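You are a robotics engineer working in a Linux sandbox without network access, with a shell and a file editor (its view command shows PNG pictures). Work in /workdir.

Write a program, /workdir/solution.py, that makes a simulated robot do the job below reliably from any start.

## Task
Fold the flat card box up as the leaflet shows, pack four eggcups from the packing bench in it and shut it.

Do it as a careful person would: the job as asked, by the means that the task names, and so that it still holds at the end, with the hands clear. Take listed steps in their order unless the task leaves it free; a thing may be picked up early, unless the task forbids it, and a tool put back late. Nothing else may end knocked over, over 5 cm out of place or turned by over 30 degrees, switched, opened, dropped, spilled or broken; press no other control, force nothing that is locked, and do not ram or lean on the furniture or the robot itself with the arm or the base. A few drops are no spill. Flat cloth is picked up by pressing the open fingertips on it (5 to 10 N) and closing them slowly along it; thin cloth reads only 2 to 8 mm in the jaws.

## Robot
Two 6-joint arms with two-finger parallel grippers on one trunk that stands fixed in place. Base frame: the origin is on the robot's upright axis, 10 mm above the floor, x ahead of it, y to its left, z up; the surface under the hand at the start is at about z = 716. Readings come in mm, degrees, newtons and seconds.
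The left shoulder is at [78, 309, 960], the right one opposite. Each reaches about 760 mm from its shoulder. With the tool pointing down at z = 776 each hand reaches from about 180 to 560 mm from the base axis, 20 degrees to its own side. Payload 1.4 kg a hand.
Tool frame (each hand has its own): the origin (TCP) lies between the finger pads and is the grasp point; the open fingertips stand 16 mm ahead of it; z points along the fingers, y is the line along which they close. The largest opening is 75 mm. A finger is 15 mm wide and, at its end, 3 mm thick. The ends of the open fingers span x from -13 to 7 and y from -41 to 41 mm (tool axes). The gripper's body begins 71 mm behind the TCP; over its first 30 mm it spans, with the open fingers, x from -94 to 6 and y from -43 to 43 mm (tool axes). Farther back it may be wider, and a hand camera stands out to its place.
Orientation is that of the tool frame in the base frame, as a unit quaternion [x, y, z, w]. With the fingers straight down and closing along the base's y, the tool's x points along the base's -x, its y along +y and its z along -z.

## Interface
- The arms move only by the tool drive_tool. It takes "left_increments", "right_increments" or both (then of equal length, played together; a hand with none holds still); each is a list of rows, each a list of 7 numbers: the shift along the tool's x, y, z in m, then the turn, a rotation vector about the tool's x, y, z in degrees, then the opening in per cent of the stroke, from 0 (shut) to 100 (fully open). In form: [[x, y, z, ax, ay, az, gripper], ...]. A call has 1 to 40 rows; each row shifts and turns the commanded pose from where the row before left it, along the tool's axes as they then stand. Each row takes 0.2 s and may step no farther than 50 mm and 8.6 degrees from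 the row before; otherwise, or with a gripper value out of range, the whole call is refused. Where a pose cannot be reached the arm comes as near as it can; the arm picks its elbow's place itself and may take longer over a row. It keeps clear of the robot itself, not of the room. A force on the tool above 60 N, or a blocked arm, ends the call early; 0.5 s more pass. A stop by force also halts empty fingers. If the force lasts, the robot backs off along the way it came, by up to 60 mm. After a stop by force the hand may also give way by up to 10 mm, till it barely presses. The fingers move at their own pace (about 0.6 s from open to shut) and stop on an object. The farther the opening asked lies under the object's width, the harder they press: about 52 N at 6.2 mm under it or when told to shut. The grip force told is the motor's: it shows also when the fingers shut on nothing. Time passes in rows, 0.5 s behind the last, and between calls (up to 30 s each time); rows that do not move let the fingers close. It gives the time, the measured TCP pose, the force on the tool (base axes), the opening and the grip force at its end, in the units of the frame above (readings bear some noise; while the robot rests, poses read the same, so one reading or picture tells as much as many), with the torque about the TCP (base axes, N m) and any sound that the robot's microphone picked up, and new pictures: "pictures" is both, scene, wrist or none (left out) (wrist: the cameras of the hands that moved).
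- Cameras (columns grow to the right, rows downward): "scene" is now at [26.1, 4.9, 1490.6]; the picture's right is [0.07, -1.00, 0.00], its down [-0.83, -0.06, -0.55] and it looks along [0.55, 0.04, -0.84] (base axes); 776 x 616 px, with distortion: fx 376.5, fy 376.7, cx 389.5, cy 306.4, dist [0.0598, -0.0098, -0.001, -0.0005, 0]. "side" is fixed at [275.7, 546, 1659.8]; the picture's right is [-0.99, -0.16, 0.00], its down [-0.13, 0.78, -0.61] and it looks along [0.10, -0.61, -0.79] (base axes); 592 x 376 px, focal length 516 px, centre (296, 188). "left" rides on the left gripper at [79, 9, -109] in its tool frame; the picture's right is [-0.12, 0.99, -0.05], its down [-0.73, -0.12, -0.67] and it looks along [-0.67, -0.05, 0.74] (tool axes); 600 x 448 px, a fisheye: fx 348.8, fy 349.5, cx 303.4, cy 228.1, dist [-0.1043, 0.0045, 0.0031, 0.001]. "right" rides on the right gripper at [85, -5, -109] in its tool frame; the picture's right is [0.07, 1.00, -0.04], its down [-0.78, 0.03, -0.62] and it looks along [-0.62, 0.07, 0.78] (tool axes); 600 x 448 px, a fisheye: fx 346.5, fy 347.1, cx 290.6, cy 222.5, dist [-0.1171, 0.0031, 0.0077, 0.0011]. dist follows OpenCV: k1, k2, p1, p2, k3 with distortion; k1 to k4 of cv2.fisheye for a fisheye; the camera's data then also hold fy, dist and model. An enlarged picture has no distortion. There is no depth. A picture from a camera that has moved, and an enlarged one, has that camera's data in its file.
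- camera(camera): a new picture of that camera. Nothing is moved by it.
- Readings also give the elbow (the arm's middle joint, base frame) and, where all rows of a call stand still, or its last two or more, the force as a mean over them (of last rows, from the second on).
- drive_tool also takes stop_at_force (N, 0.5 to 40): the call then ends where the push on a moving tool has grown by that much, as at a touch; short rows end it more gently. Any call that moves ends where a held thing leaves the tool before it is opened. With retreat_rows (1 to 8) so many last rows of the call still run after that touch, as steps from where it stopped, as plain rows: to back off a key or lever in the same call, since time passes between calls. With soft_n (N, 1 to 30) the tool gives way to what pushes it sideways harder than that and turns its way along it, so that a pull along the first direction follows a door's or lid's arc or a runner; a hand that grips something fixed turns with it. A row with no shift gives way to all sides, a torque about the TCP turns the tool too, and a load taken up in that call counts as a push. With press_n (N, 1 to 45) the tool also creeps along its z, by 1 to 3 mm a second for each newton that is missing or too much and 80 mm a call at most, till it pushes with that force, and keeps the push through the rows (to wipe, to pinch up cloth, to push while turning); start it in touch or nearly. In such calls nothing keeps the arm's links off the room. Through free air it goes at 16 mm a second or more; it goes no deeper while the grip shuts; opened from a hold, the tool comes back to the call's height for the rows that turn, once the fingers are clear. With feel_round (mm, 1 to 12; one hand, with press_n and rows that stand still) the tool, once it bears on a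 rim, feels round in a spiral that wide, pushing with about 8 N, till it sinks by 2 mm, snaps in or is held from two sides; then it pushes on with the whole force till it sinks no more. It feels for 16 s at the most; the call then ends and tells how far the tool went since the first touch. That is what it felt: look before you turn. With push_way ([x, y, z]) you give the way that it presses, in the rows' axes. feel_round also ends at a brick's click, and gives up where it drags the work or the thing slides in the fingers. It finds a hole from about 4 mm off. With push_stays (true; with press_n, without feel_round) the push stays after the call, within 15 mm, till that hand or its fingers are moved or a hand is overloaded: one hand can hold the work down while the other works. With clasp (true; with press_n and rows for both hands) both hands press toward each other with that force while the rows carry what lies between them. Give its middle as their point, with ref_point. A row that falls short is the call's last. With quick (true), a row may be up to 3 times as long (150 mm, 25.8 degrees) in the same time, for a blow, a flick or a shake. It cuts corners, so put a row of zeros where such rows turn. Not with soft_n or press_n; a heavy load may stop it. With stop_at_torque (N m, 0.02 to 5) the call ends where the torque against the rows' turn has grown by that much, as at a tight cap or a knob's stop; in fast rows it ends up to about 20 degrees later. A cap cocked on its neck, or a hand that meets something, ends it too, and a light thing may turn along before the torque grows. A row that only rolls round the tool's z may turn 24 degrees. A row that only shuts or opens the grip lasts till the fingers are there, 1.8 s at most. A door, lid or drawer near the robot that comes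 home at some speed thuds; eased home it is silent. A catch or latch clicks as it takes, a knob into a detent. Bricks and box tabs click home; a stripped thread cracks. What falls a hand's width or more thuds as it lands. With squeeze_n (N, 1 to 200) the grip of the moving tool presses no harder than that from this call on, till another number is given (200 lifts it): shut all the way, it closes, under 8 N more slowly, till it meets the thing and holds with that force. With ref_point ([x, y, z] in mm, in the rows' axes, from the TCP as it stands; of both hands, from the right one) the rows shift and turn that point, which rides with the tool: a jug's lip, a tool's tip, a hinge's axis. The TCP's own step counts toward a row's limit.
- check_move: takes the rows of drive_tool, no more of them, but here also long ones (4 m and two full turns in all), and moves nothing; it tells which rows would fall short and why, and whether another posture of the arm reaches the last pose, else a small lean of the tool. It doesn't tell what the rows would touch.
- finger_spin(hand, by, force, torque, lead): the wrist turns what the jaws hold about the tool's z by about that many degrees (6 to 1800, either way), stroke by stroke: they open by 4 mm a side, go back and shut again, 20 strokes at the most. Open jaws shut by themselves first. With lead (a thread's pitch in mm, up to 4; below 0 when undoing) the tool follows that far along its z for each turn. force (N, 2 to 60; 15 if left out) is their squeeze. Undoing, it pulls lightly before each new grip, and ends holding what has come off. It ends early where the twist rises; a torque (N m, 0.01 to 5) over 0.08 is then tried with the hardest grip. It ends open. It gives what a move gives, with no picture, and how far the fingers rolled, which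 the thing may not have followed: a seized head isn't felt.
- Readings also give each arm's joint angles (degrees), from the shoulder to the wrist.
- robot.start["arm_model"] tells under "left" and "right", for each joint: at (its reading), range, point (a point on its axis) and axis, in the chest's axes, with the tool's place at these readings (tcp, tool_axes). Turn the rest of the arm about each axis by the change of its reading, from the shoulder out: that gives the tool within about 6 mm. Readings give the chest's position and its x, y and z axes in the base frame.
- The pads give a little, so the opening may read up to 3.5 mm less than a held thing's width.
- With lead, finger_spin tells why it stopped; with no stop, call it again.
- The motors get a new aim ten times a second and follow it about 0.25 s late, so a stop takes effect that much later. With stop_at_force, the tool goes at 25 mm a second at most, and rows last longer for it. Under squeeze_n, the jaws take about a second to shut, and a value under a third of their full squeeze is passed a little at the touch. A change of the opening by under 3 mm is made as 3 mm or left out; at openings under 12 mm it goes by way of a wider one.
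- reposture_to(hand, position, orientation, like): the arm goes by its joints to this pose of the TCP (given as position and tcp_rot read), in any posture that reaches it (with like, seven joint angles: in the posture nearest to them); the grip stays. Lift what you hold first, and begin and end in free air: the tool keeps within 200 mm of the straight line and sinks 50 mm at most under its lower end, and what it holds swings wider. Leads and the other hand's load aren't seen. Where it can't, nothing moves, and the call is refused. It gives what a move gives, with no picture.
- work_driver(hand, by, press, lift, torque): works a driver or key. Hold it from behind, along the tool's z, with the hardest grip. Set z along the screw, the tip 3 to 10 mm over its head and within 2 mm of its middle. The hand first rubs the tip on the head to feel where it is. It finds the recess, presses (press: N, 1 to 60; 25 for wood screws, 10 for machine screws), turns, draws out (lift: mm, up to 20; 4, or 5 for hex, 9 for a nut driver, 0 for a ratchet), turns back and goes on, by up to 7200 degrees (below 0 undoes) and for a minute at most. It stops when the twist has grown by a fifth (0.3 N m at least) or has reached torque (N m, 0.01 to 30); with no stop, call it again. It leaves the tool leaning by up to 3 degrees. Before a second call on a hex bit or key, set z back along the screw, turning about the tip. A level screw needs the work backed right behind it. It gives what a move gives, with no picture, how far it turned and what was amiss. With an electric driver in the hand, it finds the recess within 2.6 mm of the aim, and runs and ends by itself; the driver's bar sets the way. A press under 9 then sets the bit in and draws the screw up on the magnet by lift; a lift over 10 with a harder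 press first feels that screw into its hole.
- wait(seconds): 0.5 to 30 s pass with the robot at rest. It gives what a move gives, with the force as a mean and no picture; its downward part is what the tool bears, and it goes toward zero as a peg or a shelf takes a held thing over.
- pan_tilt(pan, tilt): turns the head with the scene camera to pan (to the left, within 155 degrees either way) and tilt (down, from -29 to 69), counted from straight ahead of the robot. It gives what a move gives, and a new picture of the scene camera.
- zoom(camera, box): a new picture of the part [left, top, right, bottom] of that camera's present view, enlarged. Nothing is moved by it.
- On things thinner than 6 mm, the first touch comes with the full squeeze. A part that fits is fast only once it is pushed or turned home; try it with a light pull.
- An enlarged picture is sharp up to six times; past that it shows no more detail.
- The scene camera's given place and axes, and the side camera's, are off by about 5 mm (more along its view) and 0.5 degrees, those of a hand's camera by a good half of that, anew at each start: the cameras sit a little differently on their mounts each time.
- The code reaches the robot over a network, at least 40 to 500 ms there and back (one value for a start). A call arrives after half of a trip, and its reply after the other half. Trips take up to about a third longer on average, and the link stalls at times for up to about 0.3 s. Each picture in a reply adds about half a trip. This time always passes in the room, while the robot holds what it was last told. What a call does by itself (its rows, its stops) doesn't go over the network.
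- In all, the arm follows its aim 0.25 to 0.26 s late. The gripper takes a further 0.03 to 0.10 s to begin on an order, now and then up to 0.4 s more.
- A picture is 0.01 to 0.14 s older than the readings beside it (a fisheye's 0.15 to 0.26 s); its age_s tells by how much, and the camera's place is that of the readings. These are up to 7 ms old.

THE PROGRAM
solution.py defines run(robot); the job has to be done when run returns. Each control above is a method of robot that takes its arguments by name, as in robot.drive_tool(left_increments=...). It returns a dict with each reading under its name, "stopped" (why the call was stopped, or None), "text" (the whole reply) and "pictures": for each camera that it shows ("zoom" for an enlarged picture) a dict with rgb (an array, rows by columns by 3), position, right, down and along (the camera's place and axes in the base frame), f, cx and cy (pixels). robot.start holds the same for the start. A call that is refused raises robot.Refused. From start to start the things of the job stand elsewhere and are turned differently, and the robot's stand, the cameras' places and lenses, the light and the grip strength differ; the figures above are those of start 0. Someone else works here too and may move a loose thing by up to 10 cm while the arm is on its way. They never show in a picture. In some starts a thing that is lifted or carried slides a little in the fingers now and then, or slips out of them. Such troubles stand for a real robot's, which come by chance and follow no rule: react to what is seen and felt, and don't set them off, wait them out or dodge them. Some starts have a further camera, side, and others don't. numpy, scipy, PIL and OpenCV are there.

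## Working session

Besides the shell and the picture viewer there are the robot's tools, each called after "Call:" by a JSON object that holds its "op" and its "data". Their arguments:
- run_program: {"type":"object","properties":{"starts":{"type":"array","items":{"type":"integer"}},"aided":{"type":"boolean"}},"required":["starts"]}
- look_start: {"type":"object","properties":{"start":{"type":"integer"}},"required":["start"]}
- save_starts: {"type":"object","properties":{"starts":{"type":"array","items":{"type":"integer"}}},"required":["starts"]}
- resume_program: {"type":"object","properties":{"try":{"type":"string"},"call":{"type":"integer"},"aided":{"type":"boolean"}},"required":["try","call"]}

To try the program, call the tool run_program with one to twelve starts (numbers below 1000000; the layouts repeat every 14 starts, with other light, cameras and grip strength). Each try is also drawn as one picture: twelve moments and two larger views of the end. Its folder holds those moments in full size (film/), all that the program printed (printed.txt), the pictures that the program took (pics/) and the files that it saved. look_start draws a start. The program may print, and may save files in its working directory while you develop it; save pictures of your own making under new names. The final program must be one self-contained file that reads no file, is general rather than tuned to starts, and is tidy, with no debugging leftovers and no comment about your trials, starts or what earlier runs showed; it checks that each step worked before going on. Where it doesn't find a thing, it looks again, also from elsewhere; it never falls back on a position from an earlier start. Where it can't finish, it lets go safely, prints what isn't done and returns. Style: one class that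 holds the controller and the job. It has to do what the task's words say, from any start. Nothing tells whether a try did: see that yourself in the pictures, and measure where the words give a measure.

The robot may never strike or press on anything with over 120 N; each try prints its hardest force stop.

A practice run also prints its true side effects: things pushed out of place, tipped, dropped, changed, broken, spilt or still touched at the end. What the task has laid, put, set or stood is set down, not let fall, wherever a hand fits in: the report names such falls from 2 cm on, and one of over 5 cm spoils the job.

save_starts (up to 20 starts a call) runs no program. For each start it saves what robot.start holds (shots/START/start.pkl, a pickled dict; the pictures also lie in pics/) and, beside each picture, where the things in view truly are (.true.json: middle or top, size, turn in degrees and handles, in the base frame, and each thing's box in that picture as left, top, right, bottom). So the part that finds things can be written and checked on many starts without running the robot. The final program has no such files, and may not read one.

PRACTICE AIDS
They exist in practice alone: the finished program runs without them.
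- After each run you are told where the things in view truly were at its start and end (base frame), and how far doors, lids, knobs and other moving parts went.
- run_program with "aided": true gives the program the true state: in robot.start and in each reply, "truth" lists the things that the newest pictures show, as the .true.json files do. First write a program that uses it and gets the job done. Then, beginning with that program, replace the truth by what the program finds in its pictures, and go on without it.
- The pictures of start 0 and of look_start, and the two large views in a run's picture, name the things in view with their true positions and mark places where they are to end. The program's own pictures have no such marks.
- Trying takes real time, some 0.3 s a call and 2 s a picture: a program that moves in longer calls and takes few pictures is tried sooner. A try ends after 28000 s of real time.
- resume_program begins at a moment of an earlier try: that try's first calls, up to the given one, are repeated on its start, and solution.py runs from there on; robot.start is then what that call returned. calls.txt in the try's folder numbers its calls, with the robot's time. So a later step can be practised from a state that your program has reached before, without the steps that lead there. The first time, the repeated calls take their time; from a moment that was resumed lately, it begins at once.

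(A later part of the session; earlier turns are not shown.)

```bash
cd /workdir; cat src/e_act*
```

```text
    # ------------------------------------------------------------------ ways of the hands

    def way(self, point, axes, grip=None, force=(0, 0, 0), at=(0, 0, 0)):
        """A way that is given in the box frame; the force acts at an offset from the fingertips' middle."""
        box = turn(self.state[BOX[3]] * EZ)
        return Way(self.spot(*point), box @ axes, grip, np.r_[box @ force, box @ np.cross(at, force)])

    def local(self, point):
        """A point of the room in the box frame."""
        return turn(-self.state[BOX[3]] * EZ) @ (point - self.state[BOX[:3]])

    def obstacles(self):
        """Small balls that cover the rims of the eggcups and the edges of the box."""
        balls = [(*cup + 18 * heading(angle) + 27 * EZ, 8) for cup in self.cups for angle in range(0, 360, 45)]
        for corners in self.corners():
            for a, b in zip(corners, np.roll(corners, 1, 0)):
                balls += [(*p, THICK / 2) for p in np.linspace(a, b, 2 + int(np.linalg.norm(b - a) / 12))]
        return np.array(balls)

    def margin(self, hand, ways, obstacles, other=None, least=-np.inf):
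        """The least room that an arm has at these ways, in its joints and from all that is about it."""
        if other is None:
            other = self.balls(OTHER[hand], self.goal[OTHER[hand]], self.grip[OTHER[hand]])
        q, room = None, np.inf
        for way in ways:
            q, miss = self.solve(hand, way.point, way.axes, q, self.true_pose)
            if miss > 0.2:
                return -10 - 15 * miss
            grip = self.grip[hand] if way.grip is None else way.grip
            balls, true = (self.balls(hand, q, grip, pose) for pose in (None, self.true_pose(hand, q)))
            trunk = self.trunk_gap(balls)
            if way.force[2] < -20:                                       # the robot keeps the aim clear of itself too
                trunk = min(trunk, self.trunk_gap(self.balls(hand, q + self.give(hand, q, way.force), 50)) - 20)
            body = np.delete(true, [0, 1, 2, 9, 10, 11], 0)
            rooms = np.array([1.2 * np.abs(self.model[hand]["range"] - q[:, None]).min() - 6, 0.6 * (q[2] - 24),
                              (body[:, 2] - body[:, 3]).min() - self.state[BOX[2]] + 4, self.gap(body, obstacles) + 6,
                              min(trunk, 79) / 2 - 3, self.gap(balls, other) / 2 - 3])
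            self.rooms = np.minimum(rooms, self.rooms if room < np.inf else rooms)  # DEV
            room = min(room, -4 * np.log(np.exp(-rooms / 4).sum()))
            if room <= least:
                break
        return room

    def choose(self, hand, options, ways, ample=15, other=None):
        """The first option whose ways leave the arm ample room, or else the one that leaves it the most."""
        obstacles, best, most = self.obstacles(), None, -np.inf
        for option in options:
            room = self.margin(hand, ways(option), obstacles, other, most)
            if room > most:
                best, most = option, room
            if room > ample:
                break
        return best

    def here(self, hand):
        """The way that a hand was last sent to."""
        return Way(*self.tip(hand, self.goal[hand]), self.grip[hand], self.force[hand])

    def above(self, way, height=SAFE):
        """The way straight over another at which the whole hand is so high over the bench."""
        level = max(way.point[2], self.state[BOX[2]] + height + self.hang(way.axes))
        return way._replace(point=np.r_[way.point[:2], level], force=FREE)

    def rise(self, hand, height=SAFE):
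        """Takes the load off a hand and lifts it clear."""
        way = self.here(hand)
        if way.force.any() or way.point[2] < self.above(way, height).point[2] - 3:
            self.move({hand: [way._replace(force=way.force / 2), way._replace(force=FREE), self.above(way, height)]})

    def visit(self, hand, way, height=SAFE):
        """Takes a hand up, over and down to a way."""
        self.rise(hand, height)
        self.swing(hand, self.above(way, height))
        self.move({hand: [way]})
        self.check_arrival(hand)

    def check_arrival(self, hand):
        if np.linalg.norm(self.tip(hand)[0] - self.here(hand).point) > 22:
            raise RuntimeError(f"the {hand} hand is held up")

    def retire(self, hand):
        """Takes a hand out of the other's way and out of the head's view."""
        side = 1 if hand == "left" else -1
        way = Way(np.array([200, side * 560, self.state[BOX[2]] + 230]), down(side * 60))
        if np.linalg.norm(self.here(hand).point - way.point) > 50:
            self.rise(hand)
            self.swing(hand, way)

    def hold(self, hand, x, y, ways=()):
        """Pins the card to the bench with shut fingers, at or near a spot, clear of the other hand's ways."""
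        def fingers(option, z=THICK + 3, press=0.0):
            aside, shift, lean, toward = option
            return self.way((x + aside, y + shift, z), down(toward - 75 * side, lean, toward), 0, (0, 0, -press))

        side, x = -1 if hand == "left" else 1, max(x, 25 - self.inset(0, y))
        ahead = bearing(self.spot(x, y) - self.model[hand]["point"][0]) - self.state[BOX[3]]
        other = [self.balls(OTHER[hand], self.solve(OTHER[hand], *way[:2])[0], way.grip) for way in ways]
        shifts = ((0, 15, 30), (0, 25, 45) if y < -100 else (0, 25, 50, 75)) if ways else ((0,), (0,))
        options = product(*shifts, (35, 43, 50, 56), (70 * side, 90 * side, ahead))
        option = self.choose(hand, sorted(options, key=lambda o: 2 * o[0] + o[1] + (o[2] - 35) ** 2 / 6),
                             lambda o: [fingers(o, press=28)], 2, np.vstack(other) if ways else None)
        for again in range(2):
            self.visit(hand, fingers(option, 15))
            self.move({hand: [fingers(option, press=press) for press in (0, 5, 14, 28)]}, 6)
            if y < -100:
                self.forget([FOLD["back"], FOLD["lid"]], 2, 0)
            if self.measure([self.overview()], {}) or again:
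                return
            self.survey()

    # ------------------------------------------------------------------ creases

    def finger(self, point, axes, grip, side, force=(0, 0, 0)):
        """The way that puts the lowest corner of the pad on a side at a point of the box frame."""
        at = axes[:, 1] * np.sign(axes[:, 1] @ side) * grip / 2 - axes[:, 0] * np.clip(60 * axes[2, 0], -7, 6)
        return self.way(point - at, axes, grip, force, at)

    def stance(self, name, roll):
        """Tool axes with the right hand's pads along a crease, and the place on it to work at; the left hand holds."""
        def placed(option):
            flip, tilt, along = option
            axes = turn(roll * heading(out + 90)) @ down(ahead - flip, tilt, ahead)
            return axes, np.r_[crease, 0] + along * heading(ahead)

        def ways(option):
            axes, foot = placed(option)
            return [self.finger(foot + u * heading(out) + z * EZ, axes, 60, heading(out)) for u, z in
                    ((width + 8, 0), (width + 8, SAFE), (20, SAFE), (20, 20), (-15, 38), (-0.7 * width, 15))]

        self.survey()
        crease, (out, width) = PANELS[name][1], FLAPS[name]
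        ahead = (out + 90) % 180
        option = self.choose("right", [(flip, tilt, along) for tilt in (30, 20, 40, 10) for flip in (0, 180)
                                       for along in (-15, -35, 10)], ways, 8)
        self.hold("left", -25 * heading(out)[0], 5 if "side" in name else -185, ways(option))
        return placed(option)

    def prise(self, hand, name, crease, again):
        """Pinches a panel's edge against a finger that stands behind its crease, and rolls it up."""
        def jaws(option, angle, spare=None, press=0.0, share=1.0, lift=0.0):
            flip, tilt, along = option
            span = (back + width * heading(angle)[0]) * heading(out) + (width * heading(angle)[1] - THICK) * EZ
            grip = min(STROKE, np.linalg.norm(span) + (spare or 0))
            slope, yaw = np.degrees(np.arcsin(unit(span)[2])), out + 90 * flip
            axes = turn(slope * heading(out - 90)) @ down(yaw, tilt, yaw)
            foot = np.r_[crease, THICK + lift + 7 * np.sin(np.radians(tilt))] + along * heading(out + 90)
            return self.way(foot - back * heading(out) + grip / 2 * unit(span), axes, 0 if spare is None else grip,
                            -press * (EZ + (spare is None) * slant), -share * span / 2)

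        (out, width), flat = FLAPS[name], self.state[FOLD[name]] < RAISED
        width *= heading(self.state[FOLD[name]])[0]
        slant = self.slants.setdefault(name, 0.04 * heading(out))
        back, squeeze = (14, (18, 16, 20, 15)[again]) if flat else (67 - width, 8)
        options = [(f, t, a) for t in (0, 5, 10) for f in (1, -1) for a in np.roll((0, -25, 25), again)]
        option = self.choose(hand, options, lambda o: [jaws(o, 0, 8, PRESS, 0.5, 15), jaws(o, 42, 8)], -1)
        most = next((angle for angle in range(50 if flat else 70, 30, -4)
                     if self.solve(hand, *jaws(option, angle + 4, 0)[:2])[1] < 2.5), 30)
        self.visit(hand, jaws(option, 10, 12, lift=40))
        trials = () if not flat else (7, 17, 29) if again else (25,)     # each lets the next take the edge deeper
        for top in (*trials, most):
            self.move({hand: [jaws(option, 0, 12, lift=22 if flat else 42)]})
            if not self.measure([self.shoot(hand)], {}):
                raise RuntimeError("the box is not where it was")
            self.move({hand: [jaws(option, -1, 12, press, 0) for press in (0, 2, 4, 5, 7)]
                       + [jaws(option, -1, 12, k * PRESS, 0.5 * k) for k in np.linspace(0.3, 1, 6)]}, 5)
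            self.move({hand: [jaws(option, -1, None, PRESS, 0.5)] * 6}, squeeze_n=squeeze)
            self.pad("pinched", hand, crease, out)
            self.move({hand: [jaws(option, angle, None, np.clip(51 - 0.6 * angle, 24, PRESS), min(1, 0.8 + angle / 6))
                              for angle in np.r_[-1:2:0.6, 2:top:2.2, [top] * (1 + top // 7 if flat else 40)]]})
            self.pad("a %d" % top, hand, crease, out)
            held = self.reply[hand + "_opening"] > width - 10
            skid = (self.local(self.tip(hand)[0]) - self.local(self.here(hand).point)) * (1, 1, 0)
            log("   skid", skid, slant * 100)  # DEV
            if held and np.linalg.norm(skid) > 10 + top / 3:             # on a slick bench, push against the skid
                slant += 0.06 * unit(skid)
            home = ([jaws(option, angle, None, PRESS) for angle in np.linspace(top, 0.4 * top, 8)] if top in trials
                    else [jaws(option, k * top, 2, 24) for k in (0.95, 0.85, 0.7, 0.55)])
            self.move({hand: home + [jaws(option, top / 3, 12, press) for press in (24, 24, 12, 0, 0)]
                       + [jaws(option, top / 3, 12, lift=6)]})
            if not held:
                break
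            self.state[FOLD[name]] = max(self.state[FOLD[name]], top / 2 - 5)
        self.move({hand: [self.here(hand)]}, squeeze_n=200)

    def lift(self, hand, name):
        """Lifts a flat panel that stands out over the bench's edge from below."""
        def pad(angle, share=0.0, push=0.0, off=0.0):
            c, s = heading(angle)[:2]
            along, across = c * heading(out) + s * EZ, c * EZ - s * heading(out)
            return self.finger(foot + width * along + off * heading(out) + 15 * axes[:, 2], axes, STROKE,
                               heading(out), share * MOMENT / width * across - push * along)

        out, width = FLAPS[name]
        crease = PANELS[name][1]  # DEV
        axes, foot = self.stance(name, 22)
        self.visit(hand, pad(0, off=15))
        self.move({hand: [pad(0, 0, push) for push in (0, 3)]
                   + [pad(a, min(1, a / 15), np.interp(a, (20, 50), (6.5, 0))) for a in range(0, 56, 5)]}, 8)
        self.pad("lifted", hand, crease, out)
        self.move({hand: [pad(angle, angle / 25 - 1) for angle in range(50, 24, -5)] + [pad(25, off=20)]}, 8)

    def bend(self, hand, name, top, press=0.0, dwell=0):
        """Pushes a raised panel over to the angle top and lets it come back slowly."""
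        (out, width), start = FLAPS[name], self.state[FOLD[name]]
        crease = PANELS[name][1]  # DEV
        axes, foot = self.stance(name, 0)
        reach = width - 12

        def pad(angle, torque=0.0, off=0.0, press=0.0):
            c, s = heading(angle)[:2]
            if angle <= 90:
                u, z = width * c + THICK / 2, max(4, width * s - 12 - 5 * c)
                force = np.array([-1 - 0.2 * c, 0]) / (width * max(s, 0.55))
            else:
                u, z, force = reach * c + THICK / 2 * s, reach * s + THICK / 2 * (1 - c), np.array([-s, c]) / reach
            push = (torque * force[0] - 0.6 * s * press) * heading(out) + (torque * force[1] - press) * EZ
            return self.finger(foot + (u + off) * heading(out) + z * EZ, axes, 50, heading(out),
                               push + 0.3 * abs(push[0]) * EY)           # toward the holding hand, not to turn the box

        self.visit(hand, pad(start, off=9))
        torque = MOMENT
        self.move({hand: [pad(start, k * torque) for k in (0, 0.3, 0.6, 0.8)]
                   + [pad(a, torque) for a in np.linspace(start, 105, 20)]}, 8)
        for _ in range(3):
            self.pad("torque %.0f" % torque, hand, crease, out)
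            behind = (self.local(self.tip(hand)[0]) - self.local(pad(105).point)) @ heading(out)
            if behind < 4:
                break
            torque += 0.12 * min(behind, 10) * reach
            self.move({hand: [pad(105, torque)] * 2})
        self.move({hand: [pad(a, torque) for a in np.arange(110, top, 6)]
                   + [pad(top, torque, press=k * press) for k in (0, 0.5, 1)]}, 8)
        if dwell:
            self.call("wait", seconds=dwell)
        self.pad("bent", hand, crease, out)
        self.move({hand: [pad(top * (KEEP + k * (1 - KEEP)), torque * max(k, 0))
                          for k in np.arange(1, -0.25, -0.1)]}, 8)
        self.pad("off", hand, crease, out)
        self.rise(hand)

    def tuck(self, hand, across, along, top=157):
        """One finger takes an ear round its crease, low down at first; then the other backs the side from outside."""
        ear = ("far" if across > 0 else "near") + (" front ear" if along > 0 else " back ear")
        start, out, ahead = np.clip(self.state[FOLD[ear]], -48, -40), across * EX, along * EY
        crease = 80 * out + 83 * ahead

        def jaws(tilt, angle, push=0.0, off=0.0):
            c, s = heading(angle)[:2]
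            low = np.interp(angle, (-30, 5, 40, 70), (0, 1, 1, 0))
            inner = 4 - 40 * s + 5 * c + off
            grip = max(0, np.interp(angle, (110, top), (22, 1)) - inner) * np.interp(angle, (45, 70), (0, 1))
            axes = down((28 * low * across - 90) * along, tilt, -90 * along)
            point = crease + inner * out + (40 * c + 5 * s + 15 - 7 * low) * ahead + (20 - 11 * low) * EZ
< truncated lines 254-348 >
....visit("left", jaws(0, 45), 130)
        self.move({"left": [jaws(0, 1)]}, 8)
        self.pad("s 0", "left", (0, 86.5), 90, -1)
        self.move({"left": [jaws(k) for k in np.arange(1, 33) / 8]}, 8)
        self.pad("s 4", "left", (0, 86.5), 90, -1)
        self.move({"left": [pinch(*step) for step in
                            ((38, 30, 5), (32, 30, 7), (28, 27, 9), (27, 23, 8), (27, 19, 6))]}, 4)
        for press in (11, 15, 20, 25):
            self.move({"left": [pinch(min(27, height()), 0, 5)] * 9}, squeeze_n=35)
            self.pad("shut", "left", (0, 86.5), 90, -1)
            width = self.reply["left_opening"]
            if width < 4:
                break
            if width < 11.5 and height() < 36:
                return
            self.move({"left": [pinch(27, width + 10, k * press) for k in (0.5, 0.7, 0.9, 1, 1)]}, 4)
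        raise RuntimeError("the inner wall does not go down")

    def latch_hem(self):
        """The right hand stops the inner wall's foot and pushes it; the left one presses it down by its rim."""
        def stop(y, z, push=0.0, press=0.0):
            return self.way((-35, wall + y, z), down(-15, 55, 75), 0, (0, push, -press))

        def rim(z, push=0.0, press=0.0):
            x = max(-25, 350 - self.state[BOX[0]])                       # in line with the stop, but off the trunk
            return self.way((x, wall - 3, z), down(62, 10, -28), 0, (0, -0.7 * push, -press))

        self.rise("right", 20)
        wall, jaws = self.local(self.tip("left")[0])[1], self.here("left")
        self.move({"right": [stop(-30, 22), stop(-8, 18), stop(-7, 17, 3)]}, 12)
        steps = ((4, 2), (5, 5), (5.5, 9.5), (5.5, 9.5), (1.5, 9.5))
        self.move({"left": [jaws._replace(force=jaws.force - stop(0, 0, push - 1.5).force) for push, _ in steps],
                   "right": [stop(-7, 6, *step) for step in steps]}, 6)
        self.pad("stop", "right", (0, 86.5), 90, 1)
        self.pad("left", "left", (0, 86.5), 90, -1)
        wall, jaws = self.local(self.tip("left")[0])[1], Way(*self.tip("left"), 26)
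        self.move({"left": [jaws] * 4 + [self.above(jaws, 65)]}, squeeze_n=200)
        self.move({"left": [rim(75)]})
        self.move({"left": [rim(58), rim(57, press=4), rim(56, press=8)]}, 4)
        self.pad("10", "left", (0, 86.5), 90, -1)
        for push, press in ((7, 32), (8, 46)):
            steps = list(zip(push * np.array([0.5, 0.8, 1, 1, 1, 1, 1, 1, 1, 0.8, 0.6, 0.5]),
                             np.r_[9, 10, 11, 11, np.geomspace(11, press, 8)]))
            self.move({"left": [rim(55, *step) for step in steps], "right": [stop(-5, 10, step[0]) for step in steps]})
            self.pad("push %d" % push, "right", (0, 86.5), 90, 1)
            self.pad("40", "left", (0, 86.5), 90, -1)
            for _ in range(3):
                if not self.clicks:
                    self.call("wait", seconds=3)                         # tight tabs creep home
            if self.clicks:
                break
        self.move({"left": [rim(55, press=25)], "right": [stop(-8, 9), stop(-25, 15)]})
        self.rise("left")
        self.pad("off", "left", (0, 86.5), 90, -1)

    def swing_back(self, end):
        """The jaws take the lid by its flap, pull the back wall up by it and let it down to the angle end."""
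        flap = self.state[FOLD["flap"]]

        def jaws(tilt, back, grip, pull=0.0, depth=25):
            point, _ = self.card("flap", (0, depth - 339, -grip / 2), back=back, lid=0)
            return self.finger(np.maximum(point, (0, -400, 3)), turn(min(50, 90 - flap - back) * EX) @ down(0, tilt, 0),
                               grip, -EY, pull * turn(-back * EX) @ (0, -1, 0.15))

        start, top = self.state[FOLD["back"]] + 0.8 * self.state[FOLD["lid"]], min(90, 130 - flap)
        level = max(start, 40 - flap)
        tilt = self.choose("right", (10, 20, 30), lambda t: [jaws(t, start, 50, depth=-30), jaws(t, top, 0)], 3)
        self.visit("right", jaws(tilt, start, 50, depth=-30))
        self.move({"right": [jaws(tilt, start, 50, depth=28), jaws(tilt, level, 26)] + [jaws(tilt, level, 0)] * 5}, 8)
        self.pad("held", "right", (0, -86.5), -90, 1)
        self.move({"right": [jaws(tilt, back, 0, 3) for back in np.linspace(level, top, 16)]}, 12)
        self.pad("up", "right", (0, -86.5), -90, 1)
        if self.reply["right_opening"] < 1:
            raise RuntimeError("the flap is not in the jaws")
        self.call("wait", seconds=8 if end else 1)
        self.move({"right": [jaws(tilt, back, 0, 2) for back in np.linspace(top, end, 12)]}, 15)
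        self.pad("rest", "right", (0, -86.5), -90, 1)
        self.move({"right": [jaws(tilt, end + 4, grip) for grip in (0, 0, 30, 50, 50)]
                   + [jaws(tilt, end + 4, 50, depth=-30)]}, 10)

    def straddle(self, first, second, force, tilt=5):
        """The way that puts the fingertips at two points of the box's middle plane."""
        _, y, z = span = np.subtract(second, first)
        axes = turn(bearing((y, z)) * EX) @ down(0, tilt, 0)
        return self.way(first + span / 2 + 0.1 * tilt * EZ, axes, np.linalg.norm(span), force)

    def bring_lid(self):
        """The right hand brings the lid over while the left one backs the front wall."""
        def under(point, lean=55, grip=0.0, force=(0, 0, 0)):
            return self.finger(np.array(point), turn(lean * EX) @ down(0, 5, 0), grip, EY, force)

        def behind(angle, push=0.0, press=0.0):
            back = min(90, angle / 1.15)
            point, _ = self.card("lid", (0, -197, 0), back=back, lid=angle - back)
            lean = np.interp(angle, (70, 110, 126, 149), (55, 64, 63, 46))  # the lower finger backs the wall
            return under(point, lean, min(1.2 * (point[2] - 12), STROKE), (0, push, -press))

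        def ahead(y, push=0.0):
            return self.way((0, y, 42), turn(-50 * EX) @ down(0, 5, 0), 0, (0, -push, 0))

        angles = np.linspace(30, 149, 25)
        pushes = np.interp(angles, (30, 100, 120, 140, 149), (0, 1.3, 3.2, 3, 1))
        self.visit("left", ahead(105))
        self.visit("right", under((0, -350, 40)))
        self.move({"right": [under((0, -330, 9))]})
        self.move({"left": [ahead(91)],
                   "right": [under((0, y, z)) for y, z in ((-284, 9), (-262, 60), (-226, 122))] + [behind(30)]}, 10)
        self.pad("R", "right", (0, -86.5), -90, 1)
        self.move({"left": [ahead(91, push) for push in pushes],
                   "right": [behind(angle, push, max(0, angle - 90) / 40) for angle, push in zip(angles, pushes)]}, 6)
        self.pad("R", "right", (0, -86.5), -90, 1)
        self.pad("L", "left", (0, 86.5), 90, 1)
        self.move({"left": [ahead(135)]}, 12)

    def tuck_flap(self):
        """One left finger takes the lid down, the other bends the flap into the box; the right hand backs the wall."""
        def jaws(rise, flap, push=0.0, press=1.0, lever=29):
            folds = dict(back=90, lid=90 - rise, flap=flap)
            return self.straddle(self.card("lid", (0, -264, 0), **folds)[0],
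                                 self.card("flap", (0, -299 - lever, 0), **folds)[0],
                                 turn(rise * EX) @ (0, -push, -press), 15)

        def both(steps, pace):
            wall = [self.straddle((0, -89, 44), (0, -42, 84), (0, 1 + step[2], -1)) for step in steps]
            self.move({"left": [jaws(*step) for step in steps], "right": wall}, pace)
            self.pad("R", "right", (0, -86.5), -90, 1)
            self.pad("L", "left", (0, 86.5), 90, 1)

        self.move({"left": [self.way((0, y, 162), down(0, 5, 0), 60) for y in (150, 55)]
                   + [jaws(34, 35), jaws(28, 25)]}, 12)
        both([(24, 20, 0), (21, 20, 0), (21, 35, 0)], 4)
        push = 3.5
        both([(21, flap, np.interp(flap, (50, 75), (0, push))) for flap in range(45, 116, 5)], 4)
        for _ in range(4):
            left, right = (self.local(self.tip(hand)[0])[1] - self.local(self.here(hand).point)[1] for hand in HANDS)
            if left - right < 3:
                break
            push += 0.1 * min(left - right, 10)
            both([(21, 115, push)] * 2, 4)
        both([(rise, 115, push) for rise in (18, 15, 13, 11)], 3)
        both([(11, 100, push / 2, 2, 21), (10, 70, 1, 3, 20), (9, 20, 0, 3, 22)], 3)
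        both([(4, -10, 0, 4), (0, -20, 0, 7), (-1, -20, 0, 10), (-1, -20, -1, 10)], 3)

    # ------------------------------------------------------------------ carrying

    def drag(self, place):
        """Takes a raised side by its faces and slides the box to a place (x, y, turn)."""
        def jaws(option, share, wide, z=22.0):
            across, flip, tilt = option
            self.state[BOX] = start + share * (end - start)
            lean = 0.4 * share * (93 - sides[across])                    # a side that leans springs the box back
            x, y, grip = (83, -3, 24) if self.clicks else (81 + 8 * wide + lean, -25, STROKE)
            way = self.way((across * x, y, z), down(90 * flip, tilt, 90 * flip), wide * grip)
            self.state[BOX] = start
            return way

        start, end = self.state[BOX], np.insert(np.array(place, float), 2, self.state[BOX[2]])
        sides = {-1: self.state[FOLD["near side"]], 1: self.state[FOLD["far side"]]}
        option = self.choose("right", [(a, f, t) for t in (10, 20, 30, 0, 40) for f in (1, -1) for a in sides
                                       if sides[a] >= min(40, max(sides.values()))],
                             lambda o: [jaws(o, share, 1, z) for share in (0, 1) for z in (22, SAFE)], 5)
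        self.visit("right", jaws(option, 0, 1))
        self.move({"right": [jaws(option, 0, wide) for wide in (0.8, 0.6, 0.4, 0.2, 0, 0, 0, 0)]}, squeeze_n=35)
        self.move({"right": [jaws(option, share, 0, 30) for share in np.linspace(0, 1, 8)]}, 12)
        last, pull = jaws(option, 1, 0, 30), np.zeros(6)
        for _ in range(2):
            point, axes = self.tip("right")
            pull[:2] += 0.1 * np.clip(last.point - point, -15, 15)[:2]
            pull[5] += 120 * turn_vector(last.axes @ axes.T)[2]
            self.move({"right": [last._replace(force=pull.copy())]})
        self.move({"right": [jaws(option, 1, wide, 26) for wide in (0, 0, 0.2, 0.5, 0.75, 1)]}, squeeze_n=200)
        self.state[BOX] = end
        self.rise("right")

    def cup_way(self, foot, yaw, lean, grip):
        """The jaws about an eggcup that stands at foot."""
        yaw += self.state[BOX[3]]
        return Way(foot + 13 * EZ + (0.5 + 13 * np.tan(np.radians(lean))) * heading(yaw), down(yaw, lean, yaw), grip)

    def cup_grips(self, cup, place):
        """The yaw and lean with which the left hand takes an eggcup, and those with which it sets it down."""
        def ways(foot, option, grip):
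            return [self.cup_way(foot, *option, grip), self.cup_way(foot + ALOFT * EZ, *option, grip)]

        def best(foot, lean, grip):
            ahead = bearing(foot - self.model["left"]["point"][0]) * (not self.packed(foot))
            yaws = sorted(range(-120, 61, 15), key=lambda yaw: abs(yaw - ahead))
            return self.choose("left", [(yaw, lean) for yaw in yaws], lambda option: ways(foot, option, grip), 6)

        pairs = ((best(cup, lean, STROKE), best(place, lean, 60)) for lean in (10, 20, 30, 0, 38, 46, 55))
        return self.choose("left", pairs, lambda pair: ways(cup, pair[0], STROKE) + ways(place, pair[1], 60), 4)

    def carry(self, cup, place):
        """Takes the eggcup that stands at cup and sets it down at place; tells whether it got there."""
        pick, put = self.cup_grips(cup, place)
        self.visit("left", self.above(self.cup_way(cup, *pick, STROKE)))
        seen = [foot for foot in self.find_cups(self.shoot("left"), cup, 70, 0.3) if np.linalg.norm(foot - cup) < 25]
        if not seen:
            return False
        return self.transfer(self.cup_way(seen[0], *pick, STROKE), self.cup_way(place, *put, 0))

    def transfer(self, pick, put):
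        """The left hand shuts on an eggcup at one way and lets it go at another; tells whether it kept hold."""
        def over(way, lift, grip=0):
            return way._replace(point=way.point + lift * EZ, grip=grip)

        self.move({"left": [over(pick, 35, pick.grip), pick]}, 10)
        self.move({"left": [over(pick, 0)] * 8}, squeeze_n=4)             # a hard grip flings an eggcup that slips
        self.laden = True
        log("   grip", self.reply["left_opening"], self.reply["left_grasp_force"], "lean", np.degrees(np.arccos(-pick.axes[2, 2])).round(), [((t["centre"] - self.tip("left")[0]) @ pick.axes, t["tilt"]) for t in self.reply.get("truth", []) if t["name"] == "eggcup" and np.linalg.norm(t["centre"] - pick.point) < 35])  # DEV
        for way, lift in ((pick, ALOFT), (put, ALOFT), (put, 10), (put, -2)):
            if self.reply["left_opening"] > 30:
                self.move({"left": [over(way, lift)]}, 15 if lift > 0 else 4)
                self.tell("carry", "left", "back")  # DEV
        width, self.laden = self.reply["left_opening"], False
        self.move({"left": [self.here("left")._replace(grip=min(STROKE, width + 10))] * 2}, squeeze_n=200)
        self.rise("left")
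        return width > 30

    def stand_up(self, middle, mouth, place):
        """Takes an eggcup that has fallen over and sets it down at place, as upright as the arm can turn it."""
        def pick(option):
            sense, lean, roll = option
            axes = turn(roll * mouth) @ down(toward + 90 - 90 * sense, sense * lean, toward)
            return Way(middle + 4 * axes[:, 2], axes, STROKE - abs(roll) / 3)

        def put(option):
            tilt, aside = option
            axes = down(ahead + aside, lean + sense * (fall - tilt), ahead + aside)
            return Way(place + min(18 + tilt / 4, 27) * EZ + 4 * axes[:, 2], axes, 60)

        shoulder = self.model["left"]["point"][0]
        fall, toward = (180, bearing(shoulder - middle)) if mouth[2] else (90, bearing(mouth))
        grips = sorted(product((1, -1), range(-40, 56, 10), (0, 15, -15, 30, -30)),
                       key=lambda grip: abs(grip[0] * (grip[1] - 10) + 45) + abs(grip[2]) / 3)
        sense, lean, _ = grip = self.choose("left", grips, lambda o: [pick(o), self.above(pick(o))], 3)
        ahead = bearing(place - shoulder)
        stand = self.choose("left", product(range(0, fall + 1, 10), (0, -30, 30, -60, 60, -90, 90)),
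                            lambda o: [put(o), self.above(put(o))], 3)
        self.visit("left", self.above(pick(grip)))
        seen, _, score = self.find_fallen_cup(self.shoot("left"), middle, 70)
        log("   fallen", middle, mouth, seen, _, score, grip, stand, place)  # DEV
        if score > 5 and np.linalg.norm(seen - middle) < 20:
            middle = seen
        self.transfer(pick(grip), put(stand))

    def packed(self, cup):
        return np.abs(self.local(cup)[:2]).max() < 75
```

```bash
cd /workdir; cat src/a_base* | head -70
```

```text
"""Fold a flat mailer box as its leaflet shows, pack four eggcups in it and shut it.

Lengths are in mm, angles in degrees, forces in N.  The box frame has its origin on the bench under the
middle of the box's floor, X across the box (away from the robot), Y toward the front wall and Z up.
"""
import re
from collections import namedtuple
from contextlib import suppress
from itertools import product

import cv2
import numpy as np
from scipy.ndimage import map_coordinates
from scipy.spatial.distance import cdist
from scipy.spatial.transform import Rotation

EX, EY, EZ = np.eye(3)
HANDS = ("left", "right")
OTHER = {"left": "right", "right": "left"}

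# The arms.
JOINTS = [0, 1, 3, 4, 5, 6]                              # the readings that belong to real joints
STIFFNESS = np.radians([80, 80, 80, 10, 10, 10]) * 1000  # N mm per degree
FLEX = np.array([0.03, 0.03, 0.06, 0.45, 0.55, 0.55]) / 1000  # degrees per N mm that the readings don't show
GIVE = (22.0, 183.0)                                     # the most that a joint and the tool are made to give way
LAG = np.array([0.2, 0.7, 0.45, 0.3, 0.33, 0.3])         # how far friction keeps a joint behind its aim
SLACK = (np.r_[LAG, np.zeros(12)],                       # friction, sag and the aim's offset, with their doubt
         np.diag(np.r_[LAG / 2, LAG / 2, 4, 4, 4, 0.5, 0.5, 0.5] ** 2))
TIP = np.array([0.0, 0.0, 16.0])                         # between the fingertips, in the tool frame
STROKE = 75.0
SAFE = 75.0                                              # the height at which a hand clears all things
ALOFT = 90.0                                             # how high an eggcup is carried
PRESS = 35.0                                             # how hard the fingers bear on the bench to prise an edge up
MOMENT = 145.0                                           # N mm that bend a crease
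KEEP = 0.55                                              # the share of a bend that a crease keeps
CUP_HEIGHT, CUP_RADIUS = 34.0, 25.5

# A place on a hand's way: fingertips, tool axes, opening, and the force and torque to be exerted there.
FREE = np.zeros(6)
Way = namedtuple("Way", "point axes grip force", defaults=(None, FREE))

# The flat blank.  Each panel: parent, a point of its crease, the crease's direction and its outline.
THICK = 3.0
PANELS = {
    "floor": (None, (0, 0), (1, 0), [(-81.5, -86.5), (81.5, -86.5), (81.5, 86.5), (-81.5, 86.5)]),
    "front": ("floor", (0, 86.5), (1, 0), [(-82, 86.5), (82, 86.5), (82, 138), (-82, 138)]),
    "rim": ("front", (0, 138), (1, 0), [(-78.5, 138), (78.5, 138), (78.5, 144.5), (-78.5, 144.5)]),
    "inner": ("rim", (0, 144.5), (1, 0), [(-78.5, 144.5), (78.5, 144.5), (75.3, 191.4), (61, 191.4), (59.5, 194.2),
                                          (29, 194.2), (27.5, 191.4), (-27.5, 191.4), (-29, 194.2),
                                          (-59.5, 194.2), (-61, 191.4), (-75.3, 191.4)]),
    "back": ("floor", (0, -86.5), (-1, 0), [(81, -86.5), (-81, -86.5), (-81, -137), (81, -137)]),
    "lid": ("back", (0, -137), (-1, 0), [(76.7, -137), (-76.7, -137), (-76.7, -299), (76.7, -299)]),
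    "flap": ("lid", (0, -299), (-1, 0), [(71, -299), (-71, -299), (-60, -339), (60, -339)]),
}
for _name, _s in (("far", 1), ("near", -1)):
    for _part, _parent, _pivot, _axis, _outline in (
            ("side", "floor", (81.5, 0), (0, -_s), [(81.5, 83), (81.5, -83), (131.7, -83), (131.7, 83)]),
            ("front ear", _name + " side", (107, 83), (1, 0),
             [(84, 83), (129.7, 83), (129.7, 122), (119.7, 141.4), (84, 141.4)]),
            ("back ear", _name + " side", (107, -83), (-1, 0),
             [(129.7, -83), (84, -83), (84, -141), (119.5, -141), (129.7, -121.5)]),
            ("wing", "lid", (77, -216), (0, -_s), [(77, -143), (77, -290.5), (118.6, -273.7), (118.6, -189),
                                                   (103, -161), (94, -151), (86, -145.5)])):
        PANELS[f"{_name} {_part}"] = (_parent, (_s * _pivot[0], _pivot[1]), _axis,
                                      [(_s * x, y) for x, y in _outline][::_s])
RAISED = 11                                              # the angle from which on a finger gets behind a panel
CREASES = list(PANELS)[1:]
FLAPS = {"far side": (0, 50.2), "near side": (180, 50.2), "far wing": (0, 41.6), "near wing": (180, 41.6),
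         "inner": (90, 53.4), "flap": (-90, 40.0)}       # which way the free panels point, and their widths
SLOTS = [[(s * x, y) for x, y in [(26.5, 76.5), (26.5, 81.2), (62.2, 81.2), (62.2, 76.5)]][::s] for s in (1, -1)]
```

```bash
cd /workdir; cat src/d_see* | head -190
```

```text
    # ------------------------------------------------------------------ the estimate

    def frames(self, state=None):
        """For each panel, the turn and shift that take points of the flat blank to the room."""
        state = self.state if state is None else state
        frames = {"floor": (turn(state[BOX[3]] * EZ), state[BOX[:3]])}
        for name in CREASES:
            parent, pivot, axis, _ = PANELS[name]
            pivot, step = np.array([*pivot, THICK / 2]), turn(np.array([*axis, 0]) * state[FOLD[name]])
            axes, shift = frames[parent]
            frames[name] = (axes @ step, shift + axes @ (pivot - step @ pivot))
        return frames

    def spot(self, x, y, z=0.0):
        """A point of the box frame in the room."""
        return self.state[BOX[:3]] + turn(self.state[BOX[3]] * EZ) @ [x, y, z]

    def shoot(self, camera, box=None, head=None):
        """A new picture, with what is needed to tell where it was truly taken from."""
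        if box is not None:
            picture = self.call("zoom", camera=camera, box=[int(v) for v in box])["pictures"]["zoom"]
        elif head is not None:
            picture = self.call("pan_tilt", pan=head[0], tilt=head[1])["pictures"][camera]
        else:
            picture = self.call("camera", camera=camera)["pictures"][camera]
        place = np.array(picture["position"], float)
        axes = Rotation.from_matrix(np.array([picture["right"], picture["down"], picture["along"]]).T).as_matrix()
        red = cv2.GaussianBlur(picture["rgb"][..., 0].astype(np.float32), (0, 0), 0.9)
        picture = dict(picture, camera=camera, told=(place, axes), red=red)
        if camera in HANDS:
            tcp, tool = self.read_pose(camera)
            picture.update(q=self.posture(camera), told=(tool.T @ (place - tcp), tool.T @ axes))
        picture["arms"] = {hand: (self.posture(hand), self.reply[hand + "_opening"]) for hand in HANDS}
        return picture

    def eye(self, picture):
        """A picture's true place and axes, and how these shift and turn with the unknowns."""
        camera, (place, axes) = picture["camera"], picture["told"]
        error = self.state[MOUNT[camera]] + picture.get("jitter", self.state[JITTER])
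        place, axes = place + axes @ error[:3], axes @ turn(error[3:])
        slopes = np.zeros((6, UNKNOWNS))
        if camera in HANDS:
            tcp, tool = self.true_pose(camera, picture["q"])
            place, axes = tcp + tool @ place, tool @ axes
            slopes[:, ARM[camera]] = self.error_slopes(camera, picture["q"], place)
        slopes[:, MOUNT[camera]] = slopes[:, JITTER] = np.kron(np.eye(2), axes)
        return place, axes, slopes

    def pixels(self, picture, points):
        place, axes, _ = self.eye(picture)
        return project(picture, (points - place) @ axes)

    def pixel_slopes(self, picture, points, owners=None):
        """How the pixels of points move with the unknowns (points by 2 by unknowns); owners names their panels."""
        place, axes, slopes = self.eye(picture)
        rays = points - place
        lens = np.stack([project(picture, (rays + e / 2) @ axes) - project(picture, (rays - e / 2) @ axes)
                         for e in np.eye(3)], -1)
        moves = np.radians(np.cross(rays[:, :, None], slopes[None, 3:], axis=1)) - slopes[:3]
        if owners is not None:
            moves[:, :, BOX[:3]] += np.eye(3)
            moves[:, :, BOX[3]] += np.radians(np.cross(EZ, points - self.state[BOX[:3]]))
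            for name, (turned, shift) in list(self.frames().items())[1:]:
                riders = np.isin(owners, branch(name))
                pivot, axis = turned @ [*PANELS[name][1], THICK / 2] + shift, turned @ [*PANELS[name][2], 0]
                moves[riders, :, FOLD[name]] = np.radians(np.cross(axis, points[riders] - pivot))
        return lens @ moves

    def correct(self, prior, slopes, misses, weights):
        """One step from the present estimate to the best fit of prior and misses; gives the doubt that is left."""
        root = np.linalg.cholesky(self.doubt + 1e-9 * np.eye(UNKNOWNS))
        scaled = (slopes * np.sqrt(weights)[:, None]) @ root
        doubt = root @ np.linalg.inv(np.eye(UNKNOWNS) + scaled.T @ scaled) @ root.T
        self.state = prior + doubt @ slopes.T @ (weights * (misses + slopes @ (self.state - prior)))
        return (doubt + doubt.T) / 2

    def forget(self, unknowns, spreads, values=None):
        """Makes unknowns doubtful again, so that the next pictures may change them."""
        self.doubt[unknowns], self.doubt[:, unknowns] = 0, 0
        self.doubt[unknowns, unknowns] = np.square(spreads)
        if values is not None:
            self.state[unknowns] = values

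    def arm_balls(self, picture):
        """The balls of both arms that may hide things in a picture."""
        if "balls" not in picture:
            balls = [self.balls(hand, q, grip, self.true_pose(hand, q)) for hand, (q, grip) in picture["arms"].items()]
            picture["balls"] = np.vstack([b[:24] if hand == picture["camera"] else b for hand, b in zip(HANDS, balls)])
        return picture["balls"]

    def behind_arms(self, picture, place, points):
        balls = self.arm_balls(picture)
        centres, reach = balls[:, :3] - place, np.linalg.norm(points - place, axis=1)[:, None]
        along = unit(points - place) @ centres.T
        return ((np.sum(centres ** 2, 1) - along ** 2 < (1.15 * balls[:, 3] + 3) ** 2)
                & (along > 0) & (along < reach + 10)).any(1)

    def outline(self, picture, place, state, names):
        """The edges in view: points, ways from light to dark, tangents, panels, and which are cuts that show flutes."""
        frames, folds, rows = self.frames(state), np.r_[state[list(FOLD.values())], 90], []
        for name in (name for name in EDGES if name in names):
            (middle, flat, crease), (axes, shift) = EDGES[name], frames[name]
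            middle, out = middle @ axes.T + shift, flat @ axes.T
            face = axes[:, 2] * np.sign((place - shift - THICK / 2 * axes[:, 2]) @ axes[:, 2]) + 0 * out
            cut = (np.sum(unit(place - middle) * out, 1) > 0.5) & (out[:, 2] > 0.6) & (crease < 0)
            fluted = cut & (np.abs(flat[:, 0]) > 0.6)
            plain = ~cut & (face[:, 2] > (0.3 if name.endswith(" ear") else -0.4)) & (np.abs(folds[crease]) > 40)
            for chosen, depth, way in ((plain, THICK / 2, out), (cut, 0, -face), (cut & ~fluted, 0, face)):
                rows.append([values[chosen] for values in
                             (middle + depth * face, way, np.cross(out, face), np.full(len(out), name), fluted)])
        points, outs, _, owners, _ = columns = [np.concatenate(column) for column in zip(*rows)]
        hidden = self.behind_arms(picture, place, points)
        for i, (name, (axes, shift)) in enumerate(frames.items()):
            start, end = (points + 0.4 * outs - shift) @ axes, (place - shift) @ axes
            for level in (0, THICK):
                t = (level - start[:, 2]) / (end[2] - start[:, 2] + 1e-9)
                hidden |= (t > 1e-3) & (t < 1) & (panel_at(start + t[:, None] * (end - start)) == i) & (owners != name)
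        return [column[~hidden] for column in columns]

    def contrasts(self, picture, state, names, span):
        """The edges in view (points, panels, ways across them in the picture) and their contrast at steps across."""
        place, axes, _ = self.eye(picture)
        points, outs, tangents, owners, fluted = self.outline(picture, place, state, names)
        at, off, along = (project(picture, (points + step - place) @ axes) for step in (0, outs, tangents))
        along = unit(along - at)
        across = along[:, ::-1] * (1, -1)
        across *= np.sign(np.sum((off - at) * across, 1))[:, None]
        inside = ((at > 8) & (at < np.array(picture["red"].shape[::-1]) - 9)).all(1)
        inside &= unit(points - place) @ axes[:, 2] > 0.6
        steps = np.arange(-span - 1.5, span + 1.6, 0.25)
        strips = np.array([sample(picture["red"], (at + aside * along)[:, None] + steps[:, None] * across[:, None])
                           for aside in range(-6, 7, 2)])
        drop = strips.mean(0)[:, :-12] - strips.mean(0)[:, 12:]
        contrast = np.nan_to_num(np.where(fluted[:, None], 2 * strips.std(0)[:, 6:-6], drop))
        self.at = at[inside]  # DEV
        return points[inside], owners[inside], across[inside], steps[6:-6], contrast[inside]

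    def fit(self, picture, names=PANELS):
        """Corrects the estimate by the card's edges in a picture; gives how many were found, of how many."""
        self.forget(JITTER, np.repeat((1.5, 0.3) if picture["camera"] in HANDS else (0.2, 0.02), 3), 0)
        prior = self.state.copy()
        picture.pop("jitter", None)
        for span in (80, 54, 36, 24, 16, 10, 6, 4, 3):
            points, owners, across, steps, contrast = self.contrasts(picture, self.state, names, span)
            if len(points) < 20:
                self.state = prior
                return 0, len(points)
            slopes = np.einsum("ni,niu->nu", across, self.pixel_slopes(picture, points, owners))
            limit = np.minimum(span, 3 + 3 * np.sqrt(np.sum(slopes @ self.doubt * slopes, 1)))
            contrast *= np.abs(steps) <= limit[:, None]
            misses = steps[contrast.argmax(1)]
            found = (contrast.max(1) > 12) & (np.abs(misses) < limit - 0.3)
            guess, left = self.state, misses
            for scale in (span, span / 2, span / 4, span / 4):
                self.state = guess
                doubt = self.correct(prior, slopes, misses, found / (1 + (left / scale) ** 2) ** 2 / (2 * scale) ** 2)
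                left = misses - slopes @ (self.state - guess)
        good = int(np.sum(found & (np.abs(left) < 1.5)))
        if good < max(20, 0.4 * len(points)):
            self.state = prior
            return 0, len(points)
        self.doubt, picture["jitter"], self.state[JITTER] = doubt, self.state[JITTER], 0
        return good, len(points)

    def support(self, pictures, name, angle):
        """How well the pictures bear out the card's edges, were a crease folded to this angle."""
        state, total = self.state.copy(), 0
        state[FOLD[name]] = angle
        for picture in pictures:
            *_, steps, contrast = self.contrasts(picture, state, branch(name), 3)
            total += np.sum((np.minimum(contrast / 25, 1) * (1 - (steps / 5) ** 2)).max(1, initial=0) - 0.4)
        return total

    def measure(self, pictures, folds):
        """Measures the box's place and the folds that were worked on, which are given with their likely angles."""
        still = set(PANELS).difference(*map(branch, folds))
        self.forget([FOLD[name] for name in folds], 4, list(folds.values()))
        self.forget([FOLD[name] for name in FOLD if name not in folds], 1.5)
        self.forget(BOX[[0, 1, 3]], (8, 8, 3))
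        doubt = self.doubt.copy()
        if not sum(self.fit(picture, still)[0] for picture in pictures):
            return False
        for name, likely in folds.items():
            angles = np.arange(-60 if name.endswith(" ear") else 0, min(likely + 50, 101), 2.5)
            supports = [self.support(pictures, name, angle) - min(2, abs(angle - likely) / 15) for angle in angles]
            self.state[FOLD[name]] = angles[np.argmax(supports)]
        self.doubt = doubt
        return sum(self.fit(picture)[0] for picture in pictures) > 25

    def gauge_mount(self, hand):
```

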